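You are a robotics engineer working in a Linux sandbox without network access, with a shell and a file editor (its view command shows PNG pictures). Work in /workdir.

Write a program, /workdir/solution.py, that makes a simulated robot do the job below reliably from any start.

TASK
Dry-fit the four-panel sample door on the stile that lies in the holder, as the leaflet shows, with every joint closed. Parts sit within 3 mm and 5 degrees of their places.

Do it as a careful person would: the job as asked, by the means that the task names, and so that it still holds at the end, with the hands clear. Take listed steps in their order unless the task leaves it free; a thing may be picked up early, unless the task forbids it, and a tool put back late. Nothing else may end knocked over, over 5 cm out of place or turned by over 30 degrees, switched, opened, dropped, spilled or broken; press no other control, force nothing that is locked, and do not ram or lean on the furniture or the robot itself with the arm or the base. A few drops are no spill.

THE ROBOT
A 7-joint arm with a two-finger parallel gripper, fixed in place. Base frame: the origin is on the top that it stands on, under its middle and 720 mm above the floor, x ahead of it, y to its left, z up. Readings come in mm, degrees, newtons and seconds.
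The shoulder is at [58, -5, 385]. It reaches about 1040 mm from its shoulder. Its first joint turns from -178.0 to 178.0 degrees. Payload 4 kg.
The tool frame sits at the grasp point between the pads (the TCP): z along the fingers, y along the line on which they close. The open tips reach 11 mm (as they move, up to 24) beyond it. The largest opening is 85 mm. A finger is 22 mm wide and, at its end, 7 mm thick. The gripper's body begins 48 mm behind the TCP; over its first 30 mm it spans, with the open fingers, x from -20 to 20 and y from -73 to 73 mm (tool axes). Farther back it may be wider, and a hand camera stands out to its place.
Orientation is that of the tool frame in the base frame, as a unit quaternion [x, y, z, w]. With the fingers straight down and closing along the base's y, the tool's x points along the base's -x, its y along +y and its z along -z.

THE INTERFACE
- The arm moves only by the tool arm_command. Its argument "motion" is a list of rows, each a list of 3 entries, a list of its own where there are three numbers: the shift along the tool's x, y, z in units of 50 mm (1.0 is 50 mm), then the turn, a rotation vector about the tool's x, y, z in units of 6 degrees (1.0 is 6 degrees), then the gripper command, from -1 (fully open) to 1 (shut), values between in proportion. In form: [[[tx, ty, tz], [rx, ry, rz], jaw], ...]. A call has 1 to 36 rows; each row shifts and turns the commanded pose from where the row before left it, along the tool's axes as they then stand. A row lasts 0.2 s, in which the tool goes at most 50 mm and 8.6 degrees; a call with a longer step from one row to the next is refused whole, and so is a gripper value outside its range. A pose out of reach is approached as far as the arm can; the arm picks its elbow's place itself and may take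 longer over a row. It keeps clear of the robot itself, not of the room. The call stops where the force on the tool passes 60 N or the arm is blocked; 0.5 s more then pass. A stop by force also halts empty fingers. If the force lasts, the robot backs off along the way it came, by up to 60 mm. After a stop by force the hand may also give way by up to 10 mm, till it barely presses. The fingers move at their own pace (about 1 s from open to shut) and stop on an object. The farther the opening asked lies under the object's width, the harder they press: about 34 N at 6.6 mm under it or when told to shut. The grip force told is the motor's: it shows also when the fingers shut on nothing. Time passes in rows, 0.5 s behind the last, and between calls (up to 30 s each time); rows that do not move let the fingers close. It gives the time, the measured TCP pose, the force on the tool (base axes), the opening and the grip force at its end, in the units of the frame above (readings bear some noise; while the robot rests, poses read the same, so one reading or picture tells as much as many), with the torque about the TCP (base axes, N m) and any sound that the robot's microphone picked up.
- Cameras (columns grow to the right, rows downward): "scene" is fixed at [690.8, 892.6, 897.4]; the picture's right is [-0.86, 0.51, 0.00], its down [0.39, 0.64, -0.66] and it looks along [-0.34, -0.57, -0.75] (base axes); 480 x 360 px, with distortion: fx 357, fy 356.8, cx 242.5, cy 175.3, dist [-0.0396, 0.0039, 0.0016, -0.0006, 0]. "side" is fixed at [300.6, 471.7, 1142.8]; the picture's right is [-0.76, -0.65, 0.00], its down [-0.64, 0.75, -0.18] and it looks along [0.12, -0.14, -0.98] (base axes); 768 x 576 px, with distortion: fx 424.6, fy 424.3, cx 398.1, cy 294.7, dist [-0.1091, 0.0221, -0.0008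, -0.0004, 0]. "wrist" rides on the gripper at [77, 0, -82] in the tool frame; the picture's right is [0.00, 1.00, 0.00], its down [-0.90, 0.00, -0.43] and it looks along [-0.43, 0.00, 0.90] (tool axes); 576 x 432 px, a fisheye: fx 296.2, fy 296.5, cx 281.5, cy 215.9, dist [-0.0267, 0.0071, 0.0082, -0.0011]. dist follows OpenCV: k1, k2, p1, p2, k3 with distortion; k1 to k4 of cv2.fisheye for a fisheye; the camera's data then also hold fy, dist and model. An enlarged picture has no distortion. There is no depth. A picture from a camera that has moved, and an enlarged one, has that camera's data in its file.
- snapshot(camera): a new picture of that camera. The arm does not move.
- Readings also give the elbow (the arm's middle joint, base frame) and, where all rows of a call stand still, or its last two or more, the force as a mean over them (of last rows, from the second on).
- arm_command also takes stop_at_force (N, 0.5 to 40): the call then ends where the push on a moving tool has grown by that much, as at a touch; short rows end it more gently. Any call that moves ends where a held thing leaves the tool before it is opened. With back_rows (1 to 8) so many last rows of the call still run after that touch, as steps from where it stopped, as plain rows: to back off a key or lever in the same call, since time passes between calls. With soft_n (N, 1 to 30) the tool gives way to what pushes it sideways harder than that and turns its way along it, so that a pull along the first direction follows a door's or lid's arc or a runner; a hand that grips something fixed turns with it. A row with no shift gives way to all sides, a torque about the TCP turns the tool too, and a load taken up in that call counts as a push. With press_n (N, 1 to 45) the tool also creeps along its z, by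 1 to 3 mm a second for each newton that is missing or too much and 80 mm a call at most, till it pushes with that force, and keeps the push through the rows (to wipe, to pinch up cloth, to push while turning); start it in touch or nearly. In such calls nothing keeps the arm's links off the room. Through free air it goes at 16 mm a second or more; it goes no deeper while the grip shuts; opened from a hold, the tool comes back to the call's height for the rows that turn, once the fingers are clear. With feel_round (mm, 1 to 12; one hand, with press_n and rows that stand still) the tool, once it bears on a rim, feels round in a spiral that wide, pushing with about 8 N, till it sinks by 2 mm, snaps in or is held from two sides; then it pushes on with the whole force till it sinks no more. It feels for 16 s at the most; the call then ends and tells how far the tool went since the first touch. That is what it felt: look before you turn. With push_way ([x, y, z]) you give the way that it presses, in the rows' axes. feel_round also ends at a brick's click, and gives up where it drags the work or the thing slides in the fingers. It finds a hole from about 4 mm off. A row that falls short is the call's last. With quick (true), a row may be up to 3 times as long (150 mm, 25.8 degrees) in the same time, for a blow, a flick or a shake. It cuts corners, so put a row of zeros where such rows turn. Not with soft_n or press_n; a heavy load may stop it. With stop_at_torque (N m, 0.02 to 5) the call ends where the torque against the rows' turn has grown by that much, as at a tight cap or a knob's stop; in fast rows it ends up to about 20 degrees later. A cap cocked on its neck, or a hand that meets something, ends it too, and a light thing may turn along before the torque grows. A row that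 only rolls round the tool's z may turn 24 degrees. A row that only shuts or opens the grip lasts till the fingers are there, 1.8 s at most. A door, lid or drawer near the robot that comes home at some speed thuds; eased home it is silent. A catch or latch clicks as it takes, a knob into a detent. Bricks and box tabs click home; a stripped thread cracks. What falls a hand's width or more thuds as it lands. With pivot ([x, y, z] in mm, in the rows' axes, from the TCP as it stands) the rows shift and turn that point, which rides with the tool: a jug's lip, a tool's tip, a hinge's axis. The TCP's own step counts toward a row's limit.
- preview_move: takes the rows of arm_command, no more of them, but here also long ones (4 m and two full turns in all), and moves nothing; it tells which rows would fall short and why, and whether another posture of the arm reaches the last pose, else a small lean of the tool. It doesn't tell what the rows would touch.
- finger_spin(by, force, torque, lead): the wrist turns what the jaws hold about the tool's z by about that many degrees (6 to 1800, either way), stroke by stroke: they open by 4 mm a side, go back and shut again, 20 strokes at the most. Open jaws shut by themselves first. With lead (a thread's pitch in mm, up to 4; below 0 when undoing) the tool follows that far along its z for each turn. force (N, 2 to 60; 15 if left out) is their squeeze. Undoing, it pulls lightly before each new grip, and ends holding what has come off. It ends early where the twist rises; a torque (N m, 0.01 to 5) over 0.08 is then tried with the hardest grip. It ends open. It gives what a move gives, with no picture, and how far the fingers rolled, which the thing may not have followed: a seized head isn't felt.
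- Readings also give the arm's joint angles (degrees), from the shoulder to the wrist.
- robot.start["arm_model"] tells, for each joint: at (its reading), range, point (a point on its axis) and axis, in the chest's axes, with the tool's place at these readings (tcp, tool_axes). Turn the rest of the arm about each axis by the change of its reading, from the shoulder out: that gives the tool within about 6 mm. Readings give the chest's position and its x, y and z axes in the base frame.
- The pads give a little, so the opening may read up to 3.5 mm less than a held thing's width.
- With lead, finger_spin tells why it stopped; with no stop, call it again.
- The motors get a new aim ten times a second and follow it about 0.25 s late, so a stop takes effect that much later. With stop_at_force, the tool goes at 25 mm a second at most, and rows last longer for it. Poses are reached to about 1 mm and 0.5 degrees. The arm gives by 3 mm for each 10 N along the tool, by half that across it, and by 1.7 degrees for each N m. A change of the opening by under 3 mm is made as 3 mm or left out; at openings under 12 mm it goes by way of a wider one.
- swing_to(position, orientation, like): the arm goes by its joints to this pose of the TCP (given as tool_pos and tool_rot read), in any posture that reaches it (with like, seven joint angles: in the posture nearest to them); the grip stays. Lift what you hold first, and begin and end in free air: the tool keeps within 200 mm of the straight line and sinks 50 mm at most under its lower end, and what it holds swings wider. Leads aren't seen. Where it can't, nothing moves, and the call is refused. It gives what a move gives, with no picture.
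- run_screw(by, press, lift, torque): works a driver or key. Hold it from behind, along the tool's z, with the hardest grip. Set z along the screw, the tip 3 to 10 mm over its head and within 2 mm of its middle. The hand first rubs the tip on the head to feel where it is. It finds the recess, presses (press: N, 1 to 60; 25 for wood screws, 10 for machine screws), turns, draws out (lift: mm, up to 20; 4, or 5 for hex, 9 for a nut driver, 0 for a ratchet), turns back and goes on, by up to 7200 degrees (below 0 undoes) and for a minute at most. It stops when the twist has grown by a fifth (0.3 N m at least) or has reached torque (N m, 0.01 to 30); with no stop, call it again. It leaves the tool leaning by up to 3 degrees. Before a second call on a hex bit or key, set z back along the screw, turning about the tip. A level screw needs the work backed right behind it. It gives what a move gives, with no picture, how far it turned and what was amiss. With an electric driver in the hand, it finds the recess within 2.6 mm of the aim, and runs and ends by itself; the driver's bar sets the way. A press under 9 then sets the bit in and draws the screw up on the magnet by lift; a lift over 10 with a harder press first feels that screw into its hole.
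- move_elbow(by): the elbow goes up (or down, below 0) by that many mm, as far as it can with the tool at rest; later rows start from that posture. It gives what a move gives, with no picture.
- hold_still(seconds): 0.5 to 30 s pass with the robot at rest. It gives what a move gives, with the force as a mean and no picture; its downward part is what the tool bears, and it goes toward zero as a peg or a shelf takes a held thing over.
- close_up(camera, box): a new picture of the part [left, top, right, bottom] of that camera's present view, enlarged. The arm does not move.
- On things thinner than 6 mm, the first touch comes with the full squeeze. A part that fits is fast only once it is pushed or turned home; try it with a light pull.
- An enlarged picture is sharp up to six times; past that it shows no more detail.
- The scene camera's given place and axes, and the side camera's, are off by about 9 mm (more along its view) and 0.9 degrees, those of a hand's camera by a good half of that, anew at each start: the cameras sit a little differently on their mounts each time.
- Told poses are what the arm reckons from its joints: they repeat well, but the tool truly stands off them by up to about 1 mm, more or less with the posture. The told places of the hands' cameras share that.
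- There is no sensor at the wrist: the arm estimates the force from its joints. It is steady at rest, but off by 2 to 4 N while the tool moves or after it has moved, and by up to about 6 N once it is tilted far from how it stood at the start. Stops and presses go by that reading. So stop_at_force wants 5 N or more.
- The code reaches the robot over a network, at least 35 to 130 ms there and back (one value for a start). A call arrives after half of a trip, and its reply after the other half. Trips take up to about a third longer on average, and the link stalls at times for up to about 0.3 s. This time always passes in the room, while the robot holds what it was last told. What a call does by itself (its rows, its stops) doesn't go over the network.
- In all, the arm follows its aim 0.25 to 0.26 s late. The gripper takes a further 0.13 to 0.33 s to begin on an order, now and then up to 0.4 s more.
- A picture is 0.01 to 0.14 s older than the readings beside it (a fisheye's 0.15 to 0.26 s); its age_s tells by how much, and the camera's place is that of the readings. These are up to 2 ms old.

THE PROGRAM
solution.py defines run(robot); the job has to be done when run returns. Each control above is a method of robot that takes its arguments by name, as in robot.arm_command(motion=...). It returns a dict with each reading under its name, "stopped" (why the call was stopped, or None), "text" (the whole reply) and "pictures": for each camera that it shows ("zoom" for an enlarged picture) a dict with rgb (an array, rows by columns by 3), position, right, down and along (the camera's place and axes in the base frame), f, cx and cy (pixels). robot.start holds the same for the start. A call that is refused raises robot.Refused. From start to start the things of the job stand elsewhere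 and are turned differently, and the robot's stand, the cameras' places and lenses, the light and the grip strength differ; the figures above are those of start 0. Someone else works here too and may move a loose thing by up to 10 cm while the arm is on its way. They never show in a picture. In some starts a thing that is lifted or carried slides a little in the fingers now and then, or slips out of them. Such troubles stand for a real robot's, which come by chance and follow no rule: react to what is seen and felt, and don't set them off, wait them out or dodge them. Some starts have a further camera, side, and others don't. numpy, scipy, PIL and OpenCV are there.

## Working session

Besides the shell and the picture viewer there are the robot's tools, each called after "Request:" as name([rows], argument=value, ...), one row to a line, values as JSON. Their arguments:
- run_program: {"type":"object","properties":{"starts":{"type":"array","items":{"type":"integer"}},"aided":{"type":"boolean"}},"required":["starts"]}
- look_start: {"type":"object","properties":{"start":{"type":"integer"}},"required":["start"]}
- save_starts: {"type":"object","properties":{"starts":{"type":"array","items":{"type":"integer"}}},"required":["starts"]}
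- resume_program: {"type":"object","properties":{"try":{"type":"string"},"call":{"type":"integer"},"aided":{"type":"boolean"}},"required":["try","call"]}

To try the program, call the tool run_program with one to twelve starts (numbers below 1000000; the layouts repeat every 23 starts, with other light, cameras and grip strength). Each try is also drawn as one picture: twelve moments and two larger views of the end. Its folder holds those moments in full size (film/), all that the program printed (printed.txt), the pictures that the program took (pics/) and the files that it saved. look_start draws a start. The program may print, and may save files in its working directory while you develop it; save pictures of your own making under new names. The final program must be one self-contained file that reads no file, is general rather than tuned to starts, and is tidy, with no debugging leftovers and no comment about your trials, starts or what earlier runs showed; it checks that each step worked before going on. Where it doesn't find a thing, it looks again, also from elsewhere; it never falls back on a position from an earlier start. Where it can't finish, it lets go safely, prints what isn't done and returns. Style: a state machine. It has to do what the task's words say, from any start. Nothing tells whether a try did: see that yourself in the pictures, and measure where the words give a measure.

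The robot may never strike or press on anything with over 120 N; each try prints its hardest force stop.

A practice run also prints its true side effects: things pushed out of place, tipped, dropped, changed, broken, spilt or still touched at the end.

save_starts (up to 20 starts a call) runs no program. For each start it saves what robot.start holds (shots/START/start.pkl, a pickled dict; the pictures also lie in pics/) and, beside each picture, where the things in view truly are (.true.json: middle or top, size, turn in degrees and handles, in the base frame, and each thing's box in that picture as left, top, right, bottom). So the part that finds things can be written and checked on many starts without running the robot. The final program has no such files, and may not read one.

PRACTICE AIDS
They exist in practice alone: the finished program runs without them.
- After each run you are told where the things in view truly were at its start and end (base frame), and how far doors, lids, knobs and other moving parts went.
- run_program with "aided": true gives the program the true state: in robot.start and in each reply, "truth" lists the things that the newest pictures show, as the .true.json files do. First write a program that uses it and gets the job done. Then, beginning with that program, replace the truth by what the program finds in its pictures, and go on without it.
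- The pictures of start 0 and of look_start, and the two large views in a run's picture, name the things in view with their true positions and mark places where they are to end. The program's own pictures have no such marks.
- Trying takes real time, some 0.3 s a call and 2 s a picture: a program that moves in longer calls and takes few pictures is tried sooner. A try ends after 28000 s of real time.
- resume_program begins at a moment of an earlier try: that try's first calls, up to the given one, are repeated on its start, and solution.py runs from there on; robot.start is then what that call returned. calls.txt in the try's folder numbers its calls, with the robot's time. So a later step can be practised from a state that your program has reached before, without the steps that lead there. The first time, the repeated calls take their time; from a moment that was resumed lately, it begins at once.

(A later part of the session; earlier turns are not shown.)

View /workdir/runs/069_start191/film.png

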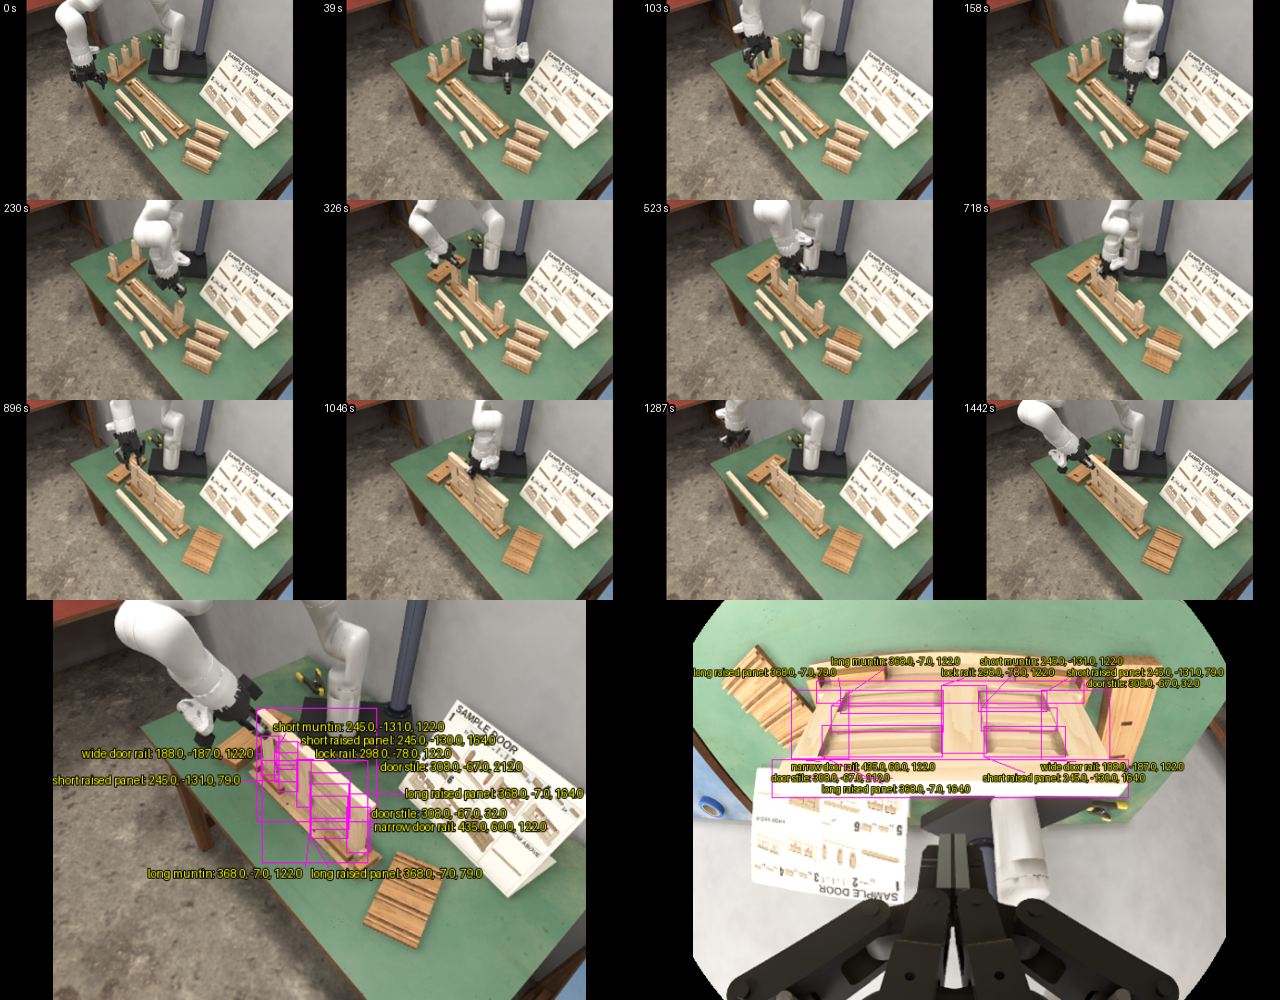

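View /workdir/runs/069_start193/film.png

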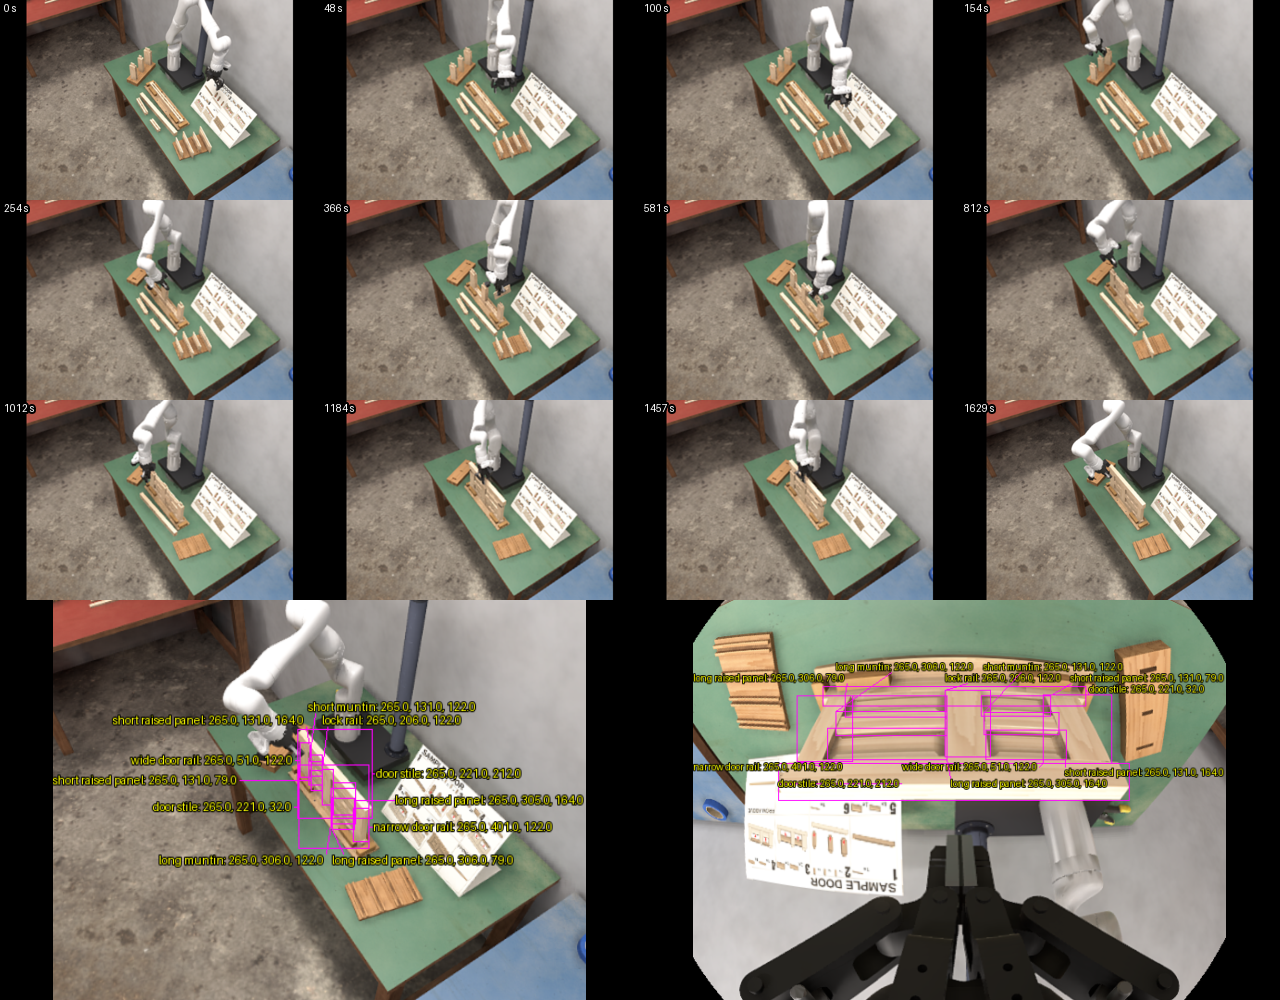

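```bash
cd /workdir && ls runs/069_start191; head -c 900 runs/069_start191/calls.txt; echo; for d in runs/069_start190 runs/069_start191 runs/069_start193; do echo "## $d"; wc -l < $d/calls.txt; awk '{for(i=1;i<=NF;i++) if ($i ~ /^(arm_command|snapshot|close_up|swing_to|preview_move|hold_still|move_elbow)/){split($i,a,/[(:]/); c[a[1]]++; break}} END{for(k in c) printf "%s=%d ", k, c[k]; print ""}' $d/calls.txt; done; sed -n 1775,1830p solution.py
```

```text
calls.txt
film
film.png
pics
printed.txt
solution.py
1 0.1 s snapshot
2 5.1 s arm_command
3 5.2 s snapshot
4 6.2 s arm_command
5 13.3 s swing_to
6 14.7 s arm_command
7 14.7 s snapshot
8 16.9 s arm_command
9 22.3 s swing_to
10 24.5 s arm_command
11 24.5 s close_up
12 26.1 s arm_command
13 31.5 s swing_to
14 32.9 s arm_command
15 33.0 s close_up
16 33.9 s arm_command
17 39.1 s swing_to
18 40.7 s arm_command
19 40.8 s close_up
20 41.9 s arm_command
21 44.4 s swing_to
22 46.1 s arm_command
23 46.2 s close_up
24 49.6 s arm_command
25 50.4 s move_elbow
26 50.5 s close_up
27 51.5 s arm_command
28 55.6 s swing_to
29 57.2 s arm_command
30 57.2 s close_up
31 61.8 s arm_command
32 61.9 s snapshot
33 62.9 s arm_command
34 69.9 s swing_to
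35 71.2 s arm_command
36 71.3 s snapshot
37 73.7 s arm_command
38 73.7 s snapshot
39 74.7 s arm_command
40 81.3 s swing_to
41 82.6 s arm_command
42 82.7 s snapshot
43 85.1 s arm_command
44 85.1 s snapshot
45 93.7 s sn
## runs/069_start190
524
swing_to=40 snapshot=14 arm_command=316 move_elbow=5 close_up=149 
## runs/069_start191
956
swing_to=47 snapshot=14 arm_command=596 move_elbow=1 close_up=298 
## runs/069_start193
1005
swing_to=53 snapshot=17 arm_command=624 move_elbow=5 close_up=306 

State = enum.Enum("State", "FIND_DOOR CALIBRATE SURVEY HUNT CHOOSE MAKE_ROOM DRAG APPROACH GRASP CARRY ALIGN ENTER "
                           "BACK_OFF LOWER RELEASE INSPECT PRESS PARK SET_DOWN RECOVER GIVE_UP CLEAR END")


class Job:
    """The state machine: each state is the method of that name and returns the next state."""

    HAND_HEIGHT = 245.0     # of the empty hand over the bench while it travels
    CLEAR_HEIGHT = 325.0    # and where it may swing freely
    CARRY_HEIGHT = 65.0     # least height of a carried part
    HOVER = 22.0            # of a part over its first opening
    OPEN_JOINT = 1.8        # a joint that gapes by more is pressed home
    NUDGES = ((0, 0), (0.8, 0), (0, 0), (1.6, 0), (0.3, 1), (0.3, -1),      # offsets along and across the door to
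              (-0.9, 0), (0, 1.8), (0, -1.8), (-2, 0), (2.5, 0))            # try in turn where a part does not go in
    LOOKOUTS = ((0, -40), (-90, 110), (80, -130), (40, 40))
    MOST_TRIES = 30

    def __init__(self, robot):
        self.robot = robot
        self.arm = Arm(robot)
        self.bench = Bench()
        self.part = self.plan = self.steering = None
        self.felt_gap = np.inf
        self.free_end = 1       # the end of the part that went down when its other end last caught
        self.tries = collections.Counter()

    def run(self):
        state = State.FIND_DOOR
        while state is not State.END:
            if self.count(state) > self.MOST_TRIES and state not in (State.GIVE_UP, State.CLEAR):
                state = State.GIVE_UP
            try:
                state = getattr(self, state.name.lower())()
            except Exception as trouble:    # a failed check, a refused call or a fit that broke down
                print(f"{state.name}: {trouble}")
                state = {State.GIVE_UP: State.CLEAR, State.CLEAR: State.END}.get(state, State.RECOVER)
        left = ", ".join(part.name for part in self.bench.loose())
        print(f"Not done, still to fit: {left}." if left else "The door is fitted, with every joint closed.")

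    def count(self, event):
        """How often this has now happened with the present part."""
        self.tries[event, self.part] += 1
        return self.tries[event, self.part]

    def carrying(self):
        return self.part is not None and self.part.held is not None

    # -- getting about and looking

    def hand_points(self):
        return hand_shape(round(self.arm.opening)).points

    def travel(self, goal, step=30.0):
        """Go up, over everything on the way and down to the goal; a carried part stays as low as it can."""
        arm, body = self.arm, self.hand_points()
```

```bash
cd /workdir && sed -n 1830,2437p solution.py
```

```text
        arm, body = self.arm, self.hand_points()
        arm.anchors = {}
        if arm.bent_back(goal) if self.carrying() else arm.far_from(self.aloft(goal), 30):
            arm.move(self.aloft(arm.aim), step=step)
            arm.swing(self.aloft(goal))
        if self.carrying():
            relief, floor = Relief(self.bench.things(self.part)), self.CARRY_HEIGHT
            body = np.vstack([body, apply(self.part.held, self.part.shape.points)])
            way = arm.way_to(at_height(goal, arm.aim[2, 3]), 0.8 * step, 5.5)
            if self.part.kind == "rail" and self.plan.place.kind == "seat":
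                way = self.off_the_edge(way)
            way = [arm.aim, *map(self.off_the_robot, way[:-1]), way[-1]]
        else:
            relief, floor = Relief(self.bench.things()), self.HAND_HEIGHT
            way = [arm.aim] + arm.way_to(goal, 0.9 * step, 7.5)
        heights = np.array([tool[2, 3] + relief.lift(apply(tool, body), floor) for tool in way])
        for _ in range(3 if self.carrying() and self.part.kind == "stile" else 1):
            heights = np.maximum(heights, np.r_[heights[1:], 0])
        heights = np.maximum.accumulate(heights) if self.carrying() else np.maximum(heights, np.r_[0, heights[:-1]])
        way = [*map(arm.eased, map(at_height, way, heights)), goal]
        turn = abs(arm.posture(goal)[0][6] - arm.reply["joint angles"][6])
        for leg in np.array_split(way, min(1 + turn // 90, len(way))):      # the elbow drifts as the hand turns
            arm.move(*leg, step=step, turn=8)
            arm.raise_elbow()

    def off_the_edge(self, way):
        """The way, bent so that it is soon in line with the door: a tall part is not carried along the bench's edge."""
        across = self.bench.door[:3, 1]
        offset = across * (across @ (way[-1] - self.arm.aim)[:3, 3])
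        return [shift(*(offset * (left - left ** 4))) @ tool
                for left, tool in zip(np.linspace(1, 0, len(way) + 1)[1:], way)]

    def off_the_robot(self, tool):
        """The pose, moved outward till the carried part is clear of the robot."""
        part, outward = self.part, apply(spin(z=self.arm.bearing(tool[:3, 3])), (5, 0, 0))
        while clearance(part.shape, at_height(tool @ part.held, 250), [(ROBOT_POSTS, np.eye(4))], 20) < 20:
            tool = shift(*outward) @ tool
        return tool

    def aloft(self, tool):
        """The pose raised, if need be, to where the hand may swing freely; rolled if the wrist would pass its stop."""
        def lifted(low):
            lowest = min(apply(low, self.hand_points())[:, 2].min(), low[2, 3] - overhang)
            return self.arm.eased(raised(low, max(height - lowest, 0)))

        carried = [self.part] * self.carrying()
        overhang = max((norm(apply(part.held, part.shape.corners())).max() for part in carried), default=0)
        tops = [apply(pose, shape.corners())[:, 2].max() for shape, pose in self.bench.things(*carried)]
        height = max(self.CLEAR_HEIGHT, max(tops) + 60)
        roll = self.arm.posture(lifted(tool))[0][6] - self.arm.posture(tool)[0][6]
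        return lifted(tool @ spin(z=wrap(roll)) if abs(roll) > 180 else tool)

    def rise(self):
        """Take the hand up, well clear of everything, and the arm to its usual posture."""
        self.arm.move(self.aloft(self.arm.aim))
        if self.arm.far_from(self.arm.aim):
            self.arm.swing(self.arm.aim)

    def look_from(self, *tools):
        """Go to the first of these poses that is well within reach, and stay over the things there."""
        relief = Relief(self.bench.things())
        tools = [raised(tool, relief.lift(apply(tool, self.hand_points()))) for tool in tools]
        tool = max(tools, key=lambda tool: min(self.arm.room(tool), 10))
        if self.arm.room(tool) < 0:
            return False
        try:
            self.travel(tool, step=45)
        except Trouble:
            if not self.arm.hemmed_in():
                raise
            self.arm.free_elbow()
            return False
        return True

    def overlook(self, points):
        """Pictures of the bench round some points, from high up."""
        arm, views = self.arm, []
        for point in points:
            yaws = [arm.bearing(point) + turn for turn in (0, -45, 45, -90, 90)]
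            targets = [apply(spin(z=yaw), (40, 0, 0)) + (*point[:2], 0) for yaw in yaws]
            if self.look_from(*(arm.looking_at(target, yaw, lean, 500, 25 - lean)
                                for target, yaw in zip(targets, yaws) for lean in (12, 20, 28, 2, -8))):
                views.append(arm.snapshot())
        return views

    def look_round(self, point, radius):
        """Enlarged pictures of a place from all the sides that the arm can get to."""
        arm, views = self.arm, []
        for turn, leans in ((-90, (-3, 8, 18)), (0, (-3, 8, 18)), (0, (35, 25)), (90, (-3, 8, 18))):
            yaw = arm.bearing(point) + turn
            if self.look_from(*(arm.looking_at(point, yaw, lean, 370, 8 + max(lean - 20, 0)) for lean in leans)):
                views.append(arm.close_up(point + radius * np.vstack([np.eye(3), -np.eye(3)])))
        return views

    def measure(self, views, shape, guess, spread, *without, pivot=(0, 0, 0)):
        """Fit a shape among the other things."""
        fit = Fit(views, shape, guess, spread, self.bench.near(apply(guess, pivot), *without), pivot)
        return fit

    def anchor(self, camera, views, shape, pose, spread, *without, pivot):
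        """Shift a camera, till the hand next travels, so that it shows a thing where that is taken to be."""
        if self.carrying():
            without += (self.part,)
            for view in views:
                view.blockers.append((self.part.shape, view.hand @ self.part.held, 0.6))
        fit = self.measure(views, shape, pose, spread, *without, pivot=pivot)
        if fit.score < 0.6 or fit.count < 30:
            return False
        self.arm.anchors[camera] = pose @ inverse(fit.pose)
        for view in views:
            view.pose = self.arm.anchors[camera] @ view.pose
        return True

    # -- finding things

    def find_door(self):
        """Look for the holder in the fixed picture, or else all round with the hand camera."""
        if self.count("door") == 1:
            views = [self.arm.snapshot("scene")]
        else:
            views = self.overlook([apply(spin(z=yaw), (420, 0, 0)) for yaw in (-60, -20, 20, 60)])
        for _, holder in Survey(views).candidates(HOLDER_OUTLINE, 3):
            views = self.overlook([apply(holder, (x, 0, 0)) for x in (-120, 120)])
            if self.bench.find_door(views, holder[:3, 3]):
                return State.CALIBRATE
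        return State.FIND_DOOR if self.tries["door", None] < 3 else State.GIVE_UP

    def calibrate(self):
        """Find how the hand camera sits, and the door's exact place, from six views of its ends."""
        arm, bench = self.arm, self.bench
        sightings = []
        for x, turn, lean, distance in ((180, -80, 10, 230), (180, 0, 25, 420), (180, 80, 10, 330),
                                        (-170, 80, 10, 330), (-170, 0, -15, 420), (-170, -80, 10, 330)):
            point = apply(bench.door, (x, 0, 20))
            yaw = arm.bearing(point) + turn
            if self.look_from(*(arm.looking_at(point, yaw, lean + extra, distance) for extra in (0, -12, 12, -24))):
                sightings.append((arm.close_up(apply(bench.door, slab(120, 30, 0, 20, x))), (x, 0, 20)))
        guesses = [Fit([view], STILE_IN_HOLDER, bench.door, (5, 5, 5, 0.8, 0.8, 0.8), pivot=pivot).pose
                   for view, pivot in sightings]
        for spread in ((2, 0.6), (1.2, 0.2)):
            fits = [self.measure([view], STILE, guess, np.repeat(spread, 3), STILE, pivot=pivot)
                    for (view, pivot), guess in zip(sightings, guesses)]
            mount, door, agreeing = calibrate([fit for fit in fits if min(fit.score, fit.support[0]) > 0.7], bench.door)
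            guesses = [door] * len(sightings)
            for view, _ in sightings:
                view.pose = view.told @ mount
        if agreeing < 4:
            return State.FIND_DOOR
        arm.mounts["wrist"], bench.door, bench.calibrated = mount, door, True
        return State.SURVEY

    def survey(self):
        """Find the loose parts; each time that one stays missing, look from elsewhere."""
        x, y = self.LOOKOUTS[(self.tries[State.SURVEY, self.part] - 1) % len(self.LOOKOUTS)]
        views = self.overlook([apply(self.bench.door, (x + along, y, 0)) for along in (-380, -170, 0, 170, 380)])
        self.bench.find_loose_parts(views)
        if "scene" not in self.arm.mounts:
            self.calibrate_scene()
        return State.HUNT if any(part.pose is None for part in self.bench.loose()) else State.CHOOSE

    def calibrate_scene(self):
        """Find how the fixed camera sits, from the things that the hand camera has found."""
        arm, door = self.arm, self.bench.door
        things, view = assembly(self.bench.things(ROBOT_PLATE, LEAFLET), 4.0), arm.snapshot("scene")
        eye = view.told[:3, 3]
        fit = Fit([view], things, np.eye(4), (9, 9, 9, 0.9, 0.9, 0.9), pivot=eye)
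        views = [arm.close_up(apply(fit.pose @ door, slab(220, 200, -30, 60, x, -30)), 0, "scene")
                 for x in (-330, -110, 110, 330)]
        for spread in (5, 3):
            fit = Fit(views, things, fit.pose, np.repeat((spread, spread / 15), 3), pivot=eye)
        if fit.score > 0.65:
            arm.mounts["scene"] = inverse(view.told) @ inverse(fit.pose) @ view.told

    def hunt(self):
        """Find the parts that have fallen, wherever and however they lie; the largest first."""
        bench = self.bench
        for part in sorted(bench.loose(), key=lambda part: -part.shape.high.prod()):
            searched = []
            while part.pose is None and len(searched) < 3:
                guesses = bench.guess_fallen(part, bench.survey, 1, searched=searched)
                if not guesses:
                    break
                searched.append(guesses[0][:3, 3])
                views = self.look_round(searched[-1], part.shape.high.max() + 45)
                bench.find_fallen(part, views, searched[-1])
        return State.CHOOSE

    def choose(self):
        """Take up a part of the leaflet's next step that the hand can get at; first what lies astray."""
        loose = self.bench.loose()
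        if not loose:
            return State.CLEAR
        due = [part for part in loose if part.step == loose[0].step]
        missing = next((part for part in due if part.pose is None), None)
        if missing and self.count("missing") < 3:
            if not missing.astray:
                return State.SURVEY
            self.part = missing     # it may have dropped into its seat
            return State.INSPECT
        pairs = [(part, piece) for part in due for piece in loose
                 if piece.shape is part.shape and piece.pose is not None]
        for part, piece in sorted(pairs, key=lambda pair: (not pair[1].astray, pair[1].step)):
            part.change_places(piece)
            plan = Planner(self.arm, self.bench, part).plan()
            if plan:
                self.part, self.plan, part.pose = part, plan, plan.source
                return State.APPROACH
            part.change_places(piece)
        self.part = due[0]
        if self.count("stuck") > (10 if pairs else 3):
            return State.GIVE_UP
        if pairs and self.tries["stuck", self.part] % 2 == 0:
            self.part = pairs[self.tries["stuck", self.part] // 2 % len(pairs)][1]
            return State.MAKE_ROOM
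        for part, piece in pairs:
            for doubtful in [piece] + self.bench.in_the_way(piece, self.bench.way_in(part), 0):
                doubtful.pose = None
        return State.SURVEY

    def make_room(self):
        """The hand can't get at the part or its seat: put what is in the way somewhere else."""
        bench, stuck = self.bench, self.part
        blocked, on_seat = [(stuck.shape, stuck.pose)], bench.in_the_way(stuck, bench.way_in(stuck), 0)
        for other in on_seat + bench.in_the_way(stuck, blocked, 30):
            plan = Planner(self.arm, bench, other).removal(blocked + bench.way_in(stuck)[:1])
            if plan and self.count(other) < 3:
                self.part, self.plan, other.pose = other, plan, plan.source
                return State.APPROACH
        self.part = on_seat[0] if on_seat else stuck
        return State.DRAG

    def drag(self):
        """Slide the part under the shut finger tips to where it lies freer."""
        part, arm = self.part, self.arm
        way = Planner(arm, self.bench, part).dragging()
        if way:
            start, end = way
            arm.set_jaw(0)
            self.travel(raised(start, 25))
            arm.follow([raised(start, -12)], step=5, stop_at_force=7)
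            press = dict(press_n=9, push_way=(-arm.aim[2, :3]).tolist())
            arm.follow([], rest=5, **press)
            arm.follow([at_height(end, arm.aim[2, 3])], step=5, stop_at_force=22, **press)
            arm.follow([raised(arm.aim, 60)], step=10, rest=2)
            arm.aim = arm.pose
        part.pose, part.astray = None, True
        return State.SURVEY

    def not_there(self):
        """The part is not where it was thought to be."""
        self.part.pose = None
        self.part.astray |= self.count("not there") > 2
        return State.SURVEY

    # -- picking up

    def approach(self):
        """Look at the part from over its grip."""
        part, arm, plan = self.part, self.arm, self.plan
        arm.set_jaw(plan.opening)
        tool = part.pose @ plan.grip.pose
        above = raised(tool, {"rail": 75, "stile": 335}.get(part.kind, 150))
        if part.kind != "rail" and tilt_of(tool) < 31:
            above = shift(*(0.7 * (part.pose[:3, 3] - apply(above, HAND_CAMERA))[:2])) @ above
        part.failures.append(tool)
        if not self.look_from(above, raised(tool, 150), raised(tool, 70), tool @ shift(z=-150), tool @ shift(z=-90)):
            raise Trouble("the part is out of reach")
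        fit = self.look_at_rest((3, 3, 1.5, 0.7, 0.3, 1.5), margin=14)
        if fit is None:
            return self.not_there()
        part.pose, turn = fit.pose, part.turn_in(fit)
        if turn is not None and self.count("turned over") % 3:
            part.pose = fit.pose @ turn
            part.failures.pop()
            return State.CHOOSE
        return State.GRASP

    def look_at_rest(self, spread, margin=10):
        """The fit of the part, if all its edges show where it is taken to be; the spread is an upright part's."""
        part = self.part
        if part.astray:
            spread = np.repeat(0.6 * np.reshape(spread, (2, 3)).max(1), 3)
        view = self.arm.close_up(apply(part.pose, part.shape.points), margin)
        fit = self.measure([view], part.shape, part.pose, spread, part)
        return fit if fit.score > 0.6 and fit.support[:3][fit.seen[:3] > 6].min(initial=1) > 0.4 else None
< truncated lines 286-315 >
...     """Find how the part sits in the fingers, where it may have slid or swung; False if it doesn't show."""
        part, arm, grip = self.part, self.arm, self.plan.grip
        view = arm.close_up(apply(arm.pose @ part.held, part.shape.points), 18)
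        tool = view.hand
        closing, plumb = np.eye(3)[grip.axis], np.abs((tool @ part.held)[2, :3])
        spread = np.r_[np.maximum(2 - 0.8 * closing, 4 * plumb), 2.5 * closing + (1 - closing) * (0.7 - 0.3 * plumb)]
        spread = np.minimum(spread, np.maximum(slide * spread, (1.2, 1.2, 1.2, 0.6, 0.6, 0.6)))
        pivot = apply(inverse(part.held), (0, 0, 5))
        fits = []
        for swing, sag in ((0, 0), (0, 10), (7, 4), (-7, 4), (15, 4), (-15, 4), (0, 20), (25, 4), (-25, 4)):
            guess = raised(tool @ shift(z=5) @ spin(y=swing) @ shift(z=-5) @ part.held, -sag)
            fits.append(self.measure([view], part.shape, guess, spread, part, pivot=pivot))
            if fits[-1].score > 0.72:
                break
        fit = max(fits, key=lambda fit: fit.score)
        if fit.score < 0.58:
            return False
        if "scene" in arm.anchors:
            views, fits = [view] + self.scene_views(fit.pose), []
            for along in (0, 6, -6, 12, -12, 19, -19):
                fits.append(self.measure(views, part.shape, fit.pose @ shift(along), (1.5, 1, 1.5, 0.7, 1, 0.4), part))
                if fits[-1].support[0] > 0.55:
                    break
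            both = max(fits, key=lambda fit: fit.score + fit.support[0])
            fit = both if both.score > min(0.72, fit.score - 0.05) else fit
        part.pose, part.held = fit.pose, inverse(tool) @ fit.pose
        return True

    def scene_views(self, pose, below=0.0):
        """Enlarged pictures from the fixed camera of the part in some pose, and of what is round and below it."""
        corners = apply(pose, self.part.shape.corners() * 1.1)
        halves = [corners[:4], corners[4:]] if self.part.kind == "stile" else [corners]
        return [self.arm.close_up(np.vstack([half, half - (0, 0, below)]), 6, "scene") for half in halves]

    # -- carrying and fitting

    def gates(self):
        """The heights over its place at which the part has to find an opening."""
        return {"seat": self.part.gates, "slot": [SLOT_TOP - SLOT_FLOOR], "spot": []}[self.plan.place.kind]

    def clear_height(self):
        return self.part.clear if self.plan.place.kind == "seat" else sum(self.gates())

    def hover(self):
        """The tool pose that holds the part a little above all that is at its place."""
        return raised(self.plan.place.target, self.clear_height() + self.HOVER) @ inverse(self.part.held)

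    def carry(self):
        self.travel(self.hover())
        return State.ALIGN

    def rail_views(self):
        """Pictures of the tops of the rails: the one ahead of the hand, or for the top stile all three."""
        part, arm, hover = self.part, self.arm, self.hover()
        camera, views = hover @ arm.camera, []
        rails = sorted(self.bench.rails(), key=lambda rail: norm(rail.pose[:2, 3] - camera[:2, 3]))
        if part.kind != "stile":
            rails = [max((rail for rail in rails if abs(rail.seat[0, 3] - part.seat[0, 3]) < 120),
                         key=lambda rail: (rail.pose[:3, 3] - hover[:3, 3]) @ hover[:3, 0])]
        for rail in rails:
            if part.kind == "stile":
                top = apply(rail.pose, (0, 0, 80))
                rays = [camera[:3, :3] @ (side * 0.4, -0.12, 1) for side in (-1, 1)]
                tools = [shift(*(top - camera[:3, 3] - ray * (top[2] - camera[2, 3]) / ray[2])) @ hover
                         for ray in rays]
                arm.move(max(tools, key=lambda tool: min(arm.room(tool), 10)), rest=2)
            views.append(arm.close_up(apply(rail.pose, slab(RAIL_WIDTH[rail.size], THICK, 50, 94))))
        if part.kind == "stile":
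            arm.move(hover)
        return views

    def sight_place(self):
        """Set both cameras right on what the part is to go into; False if neither shows it."""
        part, arm, bench, place = self.part, self.arm, self.bench, self.plan.place
        mouth = place.site[:3, 3] + (0, 0, self.gates()[0])
        if place.kind == "slot":
            shape, pose, same = STAND, bench.fixtures[STAND], [STAND]
            views = [arm.close_up(apply(place.site, slab(150, 130, -12, 8)))]
        elif part.kind == "rail":
            shape, pose, same = STILE, bench.door, [STILE]
            mortise = slab(RAIL_WIDTH[part.size] + 50, THICK, -10, 10)
            views = [arm.close_up(mouth + apply(spin(z=yaw_of(pose)), mortise))]
        else:
            shape, pose, same, views = RAIL_TOPS, bench.door, bench.rails(), self.rail_views()
        yaw = 0.7 if place.kind == "slot" else 0.3 if part.kind == "stile" else 0.05
        spread, pivot = (1.5, 1.5, 0.6, 0.1, 0.05, yaw), apply(inverse(pose), mouth)
        self.anchor("wrist", views, shape, pose, spread, *same, pivot=pivot)
        if "scene" in arm.mounts:
            views = self.scene_views(raised(place.target, self.gates()[0] + 25), 55)
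            if shape is RAIL_TOPS:
                shape, same, spread = FRAME, same + [STILE], (1.5, 1.5, 0.6, 0.4, 0.05, yaw)
            self.anchor("scene", views, shape, pose, spread, *same, pivot=pivot)
        return bool(arm.anchors)

    def align(self):
        """See the part and its place with the hand turned as it now is, and square the part up over it."""
        part, place = self.part, self.plan.place
        self.arm.anchors = {}
        if not self.look_in_hand():
            return State.SET_DOWN
        if place.kind != "spot":
            if self.sight_place():
                self.look_in_hand()
            elif self.count("unseen") > 3:
                return State.SET_DOWN
        along, across = self.NUDGES[self.tries["blocked", part] % len(self.NUDGES)]
        along *= self.free_end
        if part.kind == "panel":    # only the end under the hand lets itself be guided in
            along += 0.35 * place.site[:3, 0] @ self.hover()[:3, 0]
        self.steering = Steering(self.arm, part, self.plan.grip, place, (along, across))
        self.steering.square_up(self.clear_height() + 12)
        return State.ENTER

    def enter(self):
        """Ease the part through its openings."""
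        steering = self.steering
        for gate in self.gates():
            entered = steering.ease_in(gate)
            if entered and self.part.kind != "rail":
                self.look_in_hand(0.5)
                entered = steering.higher_end() < gate - (1.0 if "scene" in self.arm.anchors else 0.0)
            if not entered:
                self.tries["no mortise", self.part] += gate < TENON
                return State.BACK_OFF
        return State.LOWER

    def back_off(self):
        """The part is held up: lift it and try a little to one side, or in the end take it anew."""
        part, steering = self.part, self.steering
        turn = self.count("blocked") % len(self.NUDGES)
        if turn == 1:
            self.free_end = np.copysign(1, steering.misfit()[4])
        self.arm.follow([raised(self.arm.aim, self.clear_height() + self.HOVER - steering.height())], step=4)
        if turn:
            return State.ALIGN
        if self.tries.pop(("no mortise", part)) > 5 and part.kind == "stile":
            part.held = part.held @ spin(z=180)     # its groove takes the tenons but no mortise does: it is reversed
        return State.PARK

    def lower(self):
        self.steering.aside *= self.part.tenoned
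        self.steering.lower(self.plan.short, 12 if self.plan.place.kind == "seat" else 7)
        return State.RELEASE

    def let_go(self):
        arm = self.arm
        arm.follow([at_height(arm.aim, arm.pose[2, 3])], rest=0)
        arm.grip(min(self.plan.grip.width + 16, Arm.FULL_OPENING))
        self.part.pose, self.part.held = arm.pose @ self.part.held, None
        self.part.astray = True
        arm.move(withdrawn(arm.aim, 60), step=10)

    def release(self):
        self.let_go()
        return State.INSPECT if self.plan.place.kind == "seat" else State.CHOOSE

    # -- checking

    def find_in_door(self):
        """The pose of the part at or over its seat, if it shows there."""
        part, arm, bench = self.part, self.arm, self.bench
        seat = part.pose = bench.door @ part.seat
        shape, same = (STILE, [STILE]) if part.kind == "rail" else (FRAME, [STILE, *bench.rails()])
        region = np.vstack([apply(seat, part.shape.corners() * 1.2), apply(bench.door, [(part.seat[0, 3], 0, 10)])])
        views, fits = [], []
        for sides, leans in (((90, -90, 0, 180), (20, 10, 30)), ((-90, 90), (-30, -20, -8)), ((-55, -125), (-30, -8))):
            if not self.look_from(*(arm.looking_at(seat[:3, 3], yaw_of(seat) + side, lean, 300, 5)
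                                    for side in sides for lean in leans)):
                continue
            shots = {"wrist": [arm.close_up(region)]}
            if "scene" in arm.mounts:
                shots["scene"] = self.scene_views(seat, 25)
            fresh = [view for camera, new in shots.items()
                     if self.anchor(camera, new, shape, bench.door, (1, 1, 0.7, 0.1, 0.05, 0.05), *same,
                                    pivot=part.seat[:3, 3]) for view in new]
            views = fresh if len(fresh) > 1 else views + fresh
            for rise in np.arange(0, part.clear + 6, 12) if len(views) > 1 else ():
                fit = self.measure(views, part.shape, raised(seat, rise), (1, 0.7, 4, 0.4, 1, 0.3), part)
                fits += [fit] * bool(fit.covariance[2, 2] < 0.1)
                if fit.score > 0.82:
                    break
            if any(fit.score > 0.78 for fit in fits):
                break
        best = max(fits, key=lambda fit: fit.score, default=None)
        if best is None or best.score < 0.7:
            return None
        return part.pose_in(best) if part.kind == "rail" else best.pose

    def inspect(self):
        """See that the part is home; else press it there, take it anew or go looking for it."""
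        part = self.part
        part.pose, seat = self.find_in_door(), self.bench.door @ part.seat
        if part.pose is None:
            return State.SURVEY
        ends = apply(inverse(seat) @ part.pose, [(side * part.shape.high[0], 0, 0) for side in (-1, 1)])
        gap, felt, self.felt_gap = max(ends[:, 2].max(), -2 - ends[:, 2].min()), self.felt_gap, np.inf
        if opposed(part.pose, seat):
            return State.CHOOSE
        if (gap < self.OPEN_JOINT and part.kind != "stile") or (felt < self.OPEN_JOINT and gap < TENON / 2):
            part.fitted, part.pose = True, self.bench.door @ part.seat
            return State.CHOOSE
        if gap < part.gates[-1] - 2 and self.count("open joint") % 4:
            return State.PRESS
        return State.CHOOSE

    def press(self):
        """Push the part home with the shut fingers: the stile over both ends, the others toward their higher end."""
        part, half = self.part, self.part.shape.high[0]
        toward_higher_end = np.clip(part.pose[2, 0] * half, -0.6, 0.6) * half
        spots = {"stile": (RAIL_PLACE["wide"], RAIL_PLACE["narrow"]), "rail": (0,)}.get(part.kind, (toward_higher_end,))
        self.felt_gap = max(map(self.push_at, spots))
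        return State.INSPECT

    def push_at(self, x):
        """Push on a point of the part's top; gives how high over its seat the fingers then feel it."""
        part, arm = self.part, self.arm
        top = part.shape.high[2]
        point = apply(part.pose, (x, 0, top))
        home = (self.bench.door @ part.seat)[2, 3] + top
        planner = Planner(arm, self.bench, part)
        tools = list(filter(planner.is_free, planner.touches((*point[:2], home))))
        if not tools:
            return np.inf
        tool = max(tools, key=lambda tool: min(arm.room(tool), 10))
        arm.set_jaw(0)
        self.travel(raised(tool, point[2] - home + 15))
        arm.follow([raised(tool, -12)], step=5, stop_at_force=20)
        gap = arm.pose[2, 3] - tool[2, 3]
        arm.move(raised(arm.aim, 40), step=10)
        return abs(gap)

    # -- when something goes wrong

    def park(self):
        """Put a part that will not go in down somewhere, so as to take it anew."""
        part, grip = self.part, self.plan.grip
        plan = Planner(self.arm, self.bench, part).parking(Grip(0, inverse(part.held), grip.axis, grip.width))
        if plan:
            self.plan = dataclasses.replace(self.plan, place=plan.place, short=0.0)
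        return State.CARRY

    def set_down(self):
        """Lower the part, tilted as it is, onto the barest spot within reach, and let go."""
        part, arm = self.part, self.arm
        pose = arm.aim @ part.held
        x, y, _ = pose[:3, part.shape.high.argmax()]
        level = shift(*pose[:3, 3]) @ spin(z=np.degrees(np.arctan2(y, x)))
        corner = apply(inverse(level) @ pose, part.shape.corners()).max(0)
        spots = sorted(self.bench.free_spots(corner), key=operator.itemgetter(0))
        for (_, site), yaw in itertools.product(spots, (0, 180)):
            tool = raised(site, corner[2]) @ spin(z=yaw) @ inverse(level) @ arm.aim
            if arm.room(tool, raised(tool, 250)) > 2 and clearance(hand_shape(85), tool, self.bench.things(part)) > 5:
                self.travel(raised(tool, 45))
                break
        arm.follow([at_height(arm.aim, 0)], step=5, stop_at_force=8)
        self.let_go()
        part.pose = None
        return State.SURVEY

    def recover(self):
        """Back off; carry on if the part is still in the fingers, else see where things now are."""
        part, arm = self.part, self.arm
        arm.wait(1.5)
        if self.carrying() and self.plan.grip.holds(arm.opening):
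            arm.follow([raised(arm.aim, 25)], step=5, stop_at_force=25)
            arm.free_elbow()
            if arm.far_from(arm.aim):
                self.rise()
            return State.CARRY if self.count("hitch") % 4 else State.SET_DOWN
        over_seat = self.carrying() and norm((self.bench.door @ part.seat - arm.pose @ part.held)[:2, 3]) < 25
        if self.carrying():
            part.last, part.known, part.held, part.astray = arm.pose @ part.held, False, None, True
        if self.plan is not None:
            arm.grip(self.plan.opening)
        arm.follow([arm.eased(withdrawn(arm.aim, 40))], step=10)
        arm.free_elbow()
        self.rise()
        if not self.bench.calibrated:
            return State.FIND_DOOR
        return State.INSPECT if over_seat else State.SURVEY

    def give_up(self):
        if self.carrying():
            self.set_down()
        return State.CLEAR

    def clear(self):
        """Take the hand well clear of the door."""
        self.rise()
        return State.END


def run(robot):
    Job(robot).run()
```

```bash
cd /workdir && cat build.sh; ls dev src; cat dev/final.py; cat dev/ed.py; ls runs/069_start193/pics | tail -5
```

```text
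cd /workdir; cat src/[a-z]_*.py dev/note.py "$@" > solution.py; python3 -m pyflakes solution.py 2>/dev/null; python3 -c "import solution"
dev:
drop.sh
ed.py
ends.py
f_job_v1.py
final.py
final_v1.py
final_v2.py
final_v3.py
final_v4.py
final_v5.py
kin.py
lg.sh
lib.py
mkres.py
mont.py
note.py
off.py
replay.py
show.py
src_v1
src_v10
src_v11
src_v12
src_v13
src_v2
src_v3
src_v4
src_v5
src_v6
src_v7
src_v8
src_v9
sum.sh
t1.py
t10.py
t11.py
t12.py
t13.py
t14.py
t15.py
t16.py
t17.py
t18.py
t19.py
t2.py
t20.py
t21.py
t22.py
t3.py
t30.py
t31.py
t32.py
t33.py
t34.py
t35.py
t36.py
t37.py
t38.py
t39.py
t4.py
t40.py
t41.py
t42.py
t43.py
t44.py
t45.py
t46.py
t47.py
t48.py
t49.py
t5.py
t6.py
t60.py
t61.py
t62.py
t63.py
t64.py
t7.py
t70.py
t71.py
t8.py
t80.py
t81.py
t9.py
t90.py
t91.py
x_drop.py
x_head.py
x_neg.py
x_setdown.py
x_sing.py
x_survey.py
x_zoom.py

src:
a_geom.py
b_vision.py
c_survey.py
d_arm.py
e_bench.py
f_plan.py
g_steer.py
h_job.py
import ast,glob
src=''.join(open(f).read() for f in sorted(glob.glob('/workdir/src/[a-z]_*.py')))
drop=set()
for n in ast.walk(ast.parse(src)):
    if isinstance(n,ast.Expr) and isinstance(n.value,ast.Call) and getattr(n.value.func,'id','')=='note':
        drop|=set(range(n.lineno,n.end_lineno+1))
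out=''.join(l for i,l in enumerate(src.splitlines(True),1) if i not in drop)
compile(out,'solution.py','exec'); assert 'note(' not in out
open('/workdir/solution.py','w').write(out)
print(len(out.splitlines()),'lines; long:',[i for i,l in enumerate(out.splitlines(),1) if len(l)>120])
# names that are defined but never used
import re,collections
t=ast.parse(out); words=collections.Counter(re.findall(r'[A-Za-z_]\w*',out))
for n in ast.walk(t):
    if isinstance(n,(ast.FunctionDef,ast.ClassDef)) and words[n.name]<2 and n.name.upper() not in words and not n.name.startswith('__'): print('unused',n.name)
    if isinstance(n,ast.Name) and isinstance(n.ctx,ast.Store) and words[n.id]<2: print('unused',n.id)
    if isinstance(n,ast.Attribute) and isinstance(n.ctx,ast.Store) and words[n.attr]<2: print('unused',n.attr)
for f in ast.walk(t):
    if isinstance(f,ast.FunctionDef):
        st={n.id for n in ast.walk(f) if isinstance(n,ast.Name) and isinstance(n.ctx,ast.Store)}|{a.arg for a in f.args.args+f.args.kwonlyargs}
        ld={n.id for n in ast.walk(f) if isinstance(n,ast.Name) and isinstance(n.ctx,ast.Load)}
        if st-ld-{'_','self'}: print('local unused',f.name,st-ld-{'_','self'})
def rep(f,a,b,n=1):
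    p='/workdir/src/'+[x for x in __import__('os').listdir('/workdir/src') if x.startswith(f+'_')][0]; s=open(p).read()
    assert s.count(a)>=1,(f,a)
    assert n!=1 or s.count(a)==1,('many',f,a)
    open(p,'w').write(s.replace(a,b))
def cut(f,a,b,new):
    p='/workdir/src/'+[x for x in __import__('os').listdir('/workdir/src') if x.startswith(f+'_')][0]; s=open(p).read()
    i=s.index(a); j=s.index(b,i) if b else len(s)
    open(p,'w').write(s[:i]+new+s[j:])
995_zoom.png
997_zoom.json
997_zoom.png
999_zoom.json
999_zoom.png
```

```bash
cd /workdir && cat dev/note.py dev/lg.sh; cat src/g_steer.py; grep -n 'note(' src/h_job.py; sh build.sh
```

```text
import pickle
_n=[0]
np.set_printoptions(precision=2,suppress=True,linewidth=200)
def _shape(s):
    for k,v in globals().items():
        if v is s: return k
        if isinstance(v,dict) and k.isupper():
            for kk,vv in v.items():
                if vv is s: return '%s[%r]'%(k,kk)
    return s.solids
def _view(v):
    d={k:x for k,x in v.__dict__.items() if k not in('rgb','blurred','unblocked','blockers')}
    d['jpg']=cv2.imencode('.jpg',v.rgb.astype(np.uint8),[1,96])[1]
    d['blockers']=[(_shape(s),p,m) for s,p,m in v.blockers]
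    return d
def note(*a,fit=None,job=None,views=None,trouble=None):
    if trouble is not None and not isinstance(trouble,Trouble):
        import traceback; a=a+('CRASH',''.join(traceback.format_exception(trouble))); print('CRASH',a)
    if job is not None:
        _n[0]+=1; a=a+('#%d'%_n[0],); b=job.bench
        with open('job%03d.pkl'%_n[0],'wb') as f:
            pickle.dump(dict(views=[_view(v) for v in views],door=b.door,mount=job.arm.mounts,fixtures={_shape(k):v for k,v in b.fixtures.items()},
                parts=[(p.pose,p.astray,p.fitted) for p in b.parts],reply={k:v for k,v in job.arm.reply.items() if k!='pictures'}),f)
    if fit is not None:
        _n[0]+=1; a=a+('#%d'%_n[0],)
        with open('fit%03d.pkl'%_n[0],'wb') as f:
            pickle.dump(dict(views=[_view(v) for v in fit.views],shape=_shape(fit.shape),guess=fit.guess,pose=fit.pose,basis=fit.basis,
                         others=[(_shape(s),p) for s,p in fit.others]),f)
    with open('log.txt','a') as f: print(*a,file=f)
# lg.sh RUN PATTERN before after [which] : tidy excerpt of a log round a match
f=/workdir/runs/$1/log.txt; n=$(grep -n "$2" $f | sed -n "${5:-1}p" | cut -d: -f1)
sed -n "$((n-$3)),$((n+$4))p" $f | grep -v "^swing \[\|steer\|^place\|^slots\|^hull\|^groove" | sed 's/  */ /g; s/\(\.[0-9]\)[0-9]*/\1/g; s/ (step .)//; s/sup .*score/score/; s/\. / /g; s/; the commanded.*//' | cut -c1-150


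# ----------------------------------------------------------------------------
# Steering a held part into its place
# ----------------------------------------------------------------------------

class Steering:
    """Takes a held part down over a place, and learns on the way by how much the arm misses."""

    TOUCH = 10.0        # N: ends a move that should meet nothing
    DEPTH = 3.6         # how far a part is eased into an opening

    def __init__(self, arm, part, grip, place, aside):
        self.arm, self.part, self.grip, self.place, self.aside = arm, part, grip, place, np.array(aside)
        self.half_length = np.abs(place.rest[0, :3]) @ part.shape.high
        self.trim = self.last_trim = np.zeros(6)

    def misfit(self):
        """The twist from the place to the held part, taken at its foot."""
        return between(self.place.site, self.arm.pose @ self.part.held @ inverse(self.place.rest))

    def height(self):
        return self.misfit()[2]

    def higher_end(self):
        misfit = self.misfit()
        return misfit[2] + np.radians(abs(misfit[4])) * self.half_length

    def steer(self, height, gain=(0.5, 0.5, 0.3, 0, 0, 0), **options):
        """Take the part's foot to a height over the place; gives what is missing."""
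        goal = np.r_[self.aside, height, 0, 0, 0]
        tool = self.place.site @ from_twist(goal + self.trim) @ self.place.rest @ inverse(self.part.held)
        self.arm.follow([tool], step=6, turn=1.5, rest=2, **options)
        if not self.grip.holds(self.arm.opening):
            raise Trouble("the part slipped out")
        error = goal - self.misfit()
        self.last_trim, self.trim = self.trim, np.clip(self.trim + np.multiply(gain, error), -2, 2)
        note("      steer", goal[:3].round(1), error.round(2), self.arm.force.round(1))
        return error

    def sink(self, height, **options):
        self.steer(height, (0.3, 0.3, 0, 0, 0, 0), **options)

    def square_up(self, height):
        """Turn the part in free air until it stands as it should."""
        slack = np.array([0.5, 1.5, 1]) * np.r_[1, [min(np.degrees(0.35 / self.half_length), 0.4)] * 2]
        for count in range(14):
            error = self.steer(height, (0.5,) * 6)
            if (np.abs(error[3:]) < slack * (1 + count / 14)).all():
                self.trim[3:] = self.last_trim[3:]
                break

    def ease_in(self, gate):
        """Line the part up just over an opening and ease it in; False if the hand is held up."""
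        if self.height() > gate + 14:
            self.steer(gate + 8, stop_at_force=self.TOUCH)
            if self.arm.stopped:
                return False
        height = min(self.height(), gate + 8)
        for count in range(8):
            height = max(height - 2.5, min(height, gate + 2.2) - 0.1)
            error = self.steer(height)
            if height < gate + 2.4 and norm(error[:2]) < 0.3 + 0.04 * count:
                break
        self.trim[:2] = self.last_trim[:2]
        self.sink(gate - 0.8)
        self.sink(gate - self.DEPTH)
        return not self.arm.stopped and self.height() < gate - self.DEPTH / 2

    def lower(self, short, force):
        """Go down until the part bears with this force, or is that far short of its place."""
        for height in np.r_[np.arange(self.height() - 30, short + 8, -30), short or -3.5]:
            self.sink(height, stop_at_force=force)
            if self.arm.stopped:
                break
        note("seated at", self.misfit().round(2), self.arm.force, self.arm.stopped)
38:            note("==", state.name, self.part.name if self.part else "", self.arm.reply["t"], self.arm.reply["joint angles"])
42:                note("TROUBLE", repr(trouble), trouble=trouble)
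66:            note("SWING WITH PART" if self.carrying() else "swing", arm.reply["joint angles"], arm.posture(goal)[0].round())
87:            note("leg", self.carrying(), arm.reply["joint angles"], arm.reply["elbow"])
135:            note("HEMMED", self.arm.reply["joint angles"], self.arm.stopped)
163:        note("   fit", between(guess, fit.pose).round(2), "sup", fit.support.round(2), "seen", fit.seen.round(),
211:            note("mount", twist_of(mount).round(2), "door", twist_of(door).round(2), agreeing)
224:        note("survey", job=self, views=views)
226:        note([(p.name, None if p.pose is None else twist_of(p.pose).round(1).tolist()) for p in self.bench.loose()])
237:        note("scene coarse", fit.score, fit.count)
242:        note("scene", twist_of(inverse(view.told) @ inverse(fit.pose) @ view.told), fit.score, fit.count)
257:                note("hunt", part.name, twist_of(guesses[0]).round(), job=self, views=views)
281:            note("no plan", part.name, twist_of(part.pose).round())
312:            note("drag", twist_of(start).round(), twist_of(end).round())
316:            note("touched", arm.pose[2, 3] - start[2, 3], arm.force, arm.stopped)
319:            note("pressed", arm.pose[2, 3] - start[2, 3], arm.force, arm.stopped)
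321:            note("dragged", between(end, arm.pose), arm.force, arm.stopped)
338:        note("plan", round(plan.cost, 1), twist_of(plan.grip.pose).round(), plan.grip.axis, plan.grip.width, "open", plan.opening, "aside", plan.aside, "short", plan.short,
381:            note("MET", between(tool, arm.pose).round(1), arm.force, arm.stopped)
385:        note("opening", arm.opening, "force", arm.force, "off", between(tool, arm.pose).round(2))
423:        note("   in hand", twist_of(grip.pose @ part.held).round(2))
519:                note("   higher end", round(steering.higher_end() - gate, 2), steering.misfit())
521:                note("BLOCKED at", steering.misfit().round(2), gate, self.arm.force)
584:        note("in door", best and round(best.score, 2))
597:        note("gap", ends[:, 2].round(1), "" if felt > 99 else round(felt, 1))
630:        note("felt", x, gap, tilt_of(tool), arm.force, arm.stopped)
670:                note("RISE WITH PART", arm.reply["joint angles"], arm.posture(arm.aim)[0].round())
```

Request:
run_program(starts=[191,193], aided=false)

```text
start 191: the program ran to its end; ended at 1715 s after 1097 calls; force stops 0; side effects: none; picture: runs/071_start191/film.png
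truly, at the start (base frame, mm): door stile middle [388.0, -142.0, 20.0], turned 45.0 degrees; wide door rail middle [-54.0, -225.0, 104.0], turned 59.0 degrees; lock rail middle [117.0, -330.0, 104.0], turned 59.0 degrees; narrow door rail middle [31.0, -278.0, 104.0], turned 59.0 degrees; short raised panel middle [624.0, 156.0, 47.0], turned 68.0 degrees; short raised panel middle [513.0, 202.0, 47.0], turned 68.0 degrees; short muntin middle [530.0, -84.0, 15.0], turned 35.0 degrees; long raised panel middle [569.0, 179.0, 47.0], turned 68.0 degrees; long raised panel middle [458.0, 224.0, 47.0], turned 68.0 degrees; long muntin middle [369.0, -231.0, 15.0], turned 47.0 degrees; door stile middle [308.0, -67.0, 32.0], turned 45.0 degrees
truly, at the end (base frame, mm): door stile middle [309.0, -67.0, 212.0], turned 45.0 degrees; wide door rail middle [188.0, -187.0, 122.0], turned 45.0 degrees; lock rail middle [298.0, -78.0, 122.0], turned 45.0 degrees; narrow door rail middle [436.0, 61.0, 122.0], turned 45.0 degrees; short raised panel middle [245.0, -130.0, 79.0], turned 45.0 degrees; short raised panel middle [245.0, -130.0, 164.0], turned 45.0 degrees; short muntin middle [245.0, -130.0, 122.0], turned 45.0 degrees; long raised panel middle [368.0, -7.0, 79.0], turned 45.0 degrees; long raised panel middle [368.0, -7.0, 164.0], turned 45.0 degrees; long muntin middle [368.0, -7.0, 122.0], turned 45.0 degrees; door stile middle [308.0, -67.0, 32.0], turned 45.0 degrees
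SET_DOWN: the arm stopped short: stopped in row 6: the held thing left the tool; the commanded pose is now the measured one
GRASP: the arm stopped short: it could not follow
GRASP: the hand met something on its way down
The door is fitted, with every joint closed.

start 193: the program ran to its end; ended at 1955 s after 1262 calls; force stops 0; side effects: none; picture: runs/071_start193/film.png
truly, at the start (base frame, mm): door stile middle [363.0, 268.0, 20.0], turned 94.0 degrees; wide door rail middle [171.0, -198.0, 104.0], turned 117.0 degrees; lock rail middle [350.0, -107.0, 104.0], turned 117.0 degrees; narrow door rail middle [261.0, -153.0, 104.0], turned 117.0 degrees; short raised panel middle [394.0, 585.0, 47.0], turned 78.0 degrees; short raised panel middle [277.0, 611.0, 47.0], turned 78.0 degrees; short muntin middle [427.0, 344.0, 15.0], turned 92.0 degrees; long raised panel middle [335.0, 598.0, 47.0], turned 78.0 degrees; long raised panel middle [218.0, 623.0, 47.0], turned 78.0 degrees; long muntin middle [424.0, 153.0, 15.0], turned 86.0 degrees; door stile middle [265.0, 220.0, 32.0], turned 90.0 degrees; leaflet middle [14.0, 532.0, 133.0], turned 91.0 degrees; panel stand middle [306.0, 604.0, 10.0], turned 78.0 degrees
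truly, at the end (base frame, mm): door stile middle [265.0, 220.0, 212.0], turned 90.0 degrees; wide door rail middle [265.0, 50.0, 122.0], turned 90.0 degrees; lock rail middle [265.0, 205.0, 122.0], turned 90.0 degrees; narrow door rail middle [265.0, 400.0, 122.0], turned 90.0 degrees; short raised panel middle [265.0, 131.0, 164.0], turned -90.0 degrees; short raised panel middle [265.0, 130.0, 79.0], turned -90.0 degrees; short muntin middle [265.0, 130.0, 122.0], turned 90.0 degrees; long raised panel middle [265.0, 305.0, 79.0], turned -90.0 degrees; long raised panel middle [265.0, 304.0, 164.0], turned 90.0 degrees; long muntin middle [265.0, 305.0, 122.0], turned 90.0 degrees; door stile middle [265.0, 220.0, 32.0], turned 90.0 degrees
The door is fitted, with every joint closed.
```

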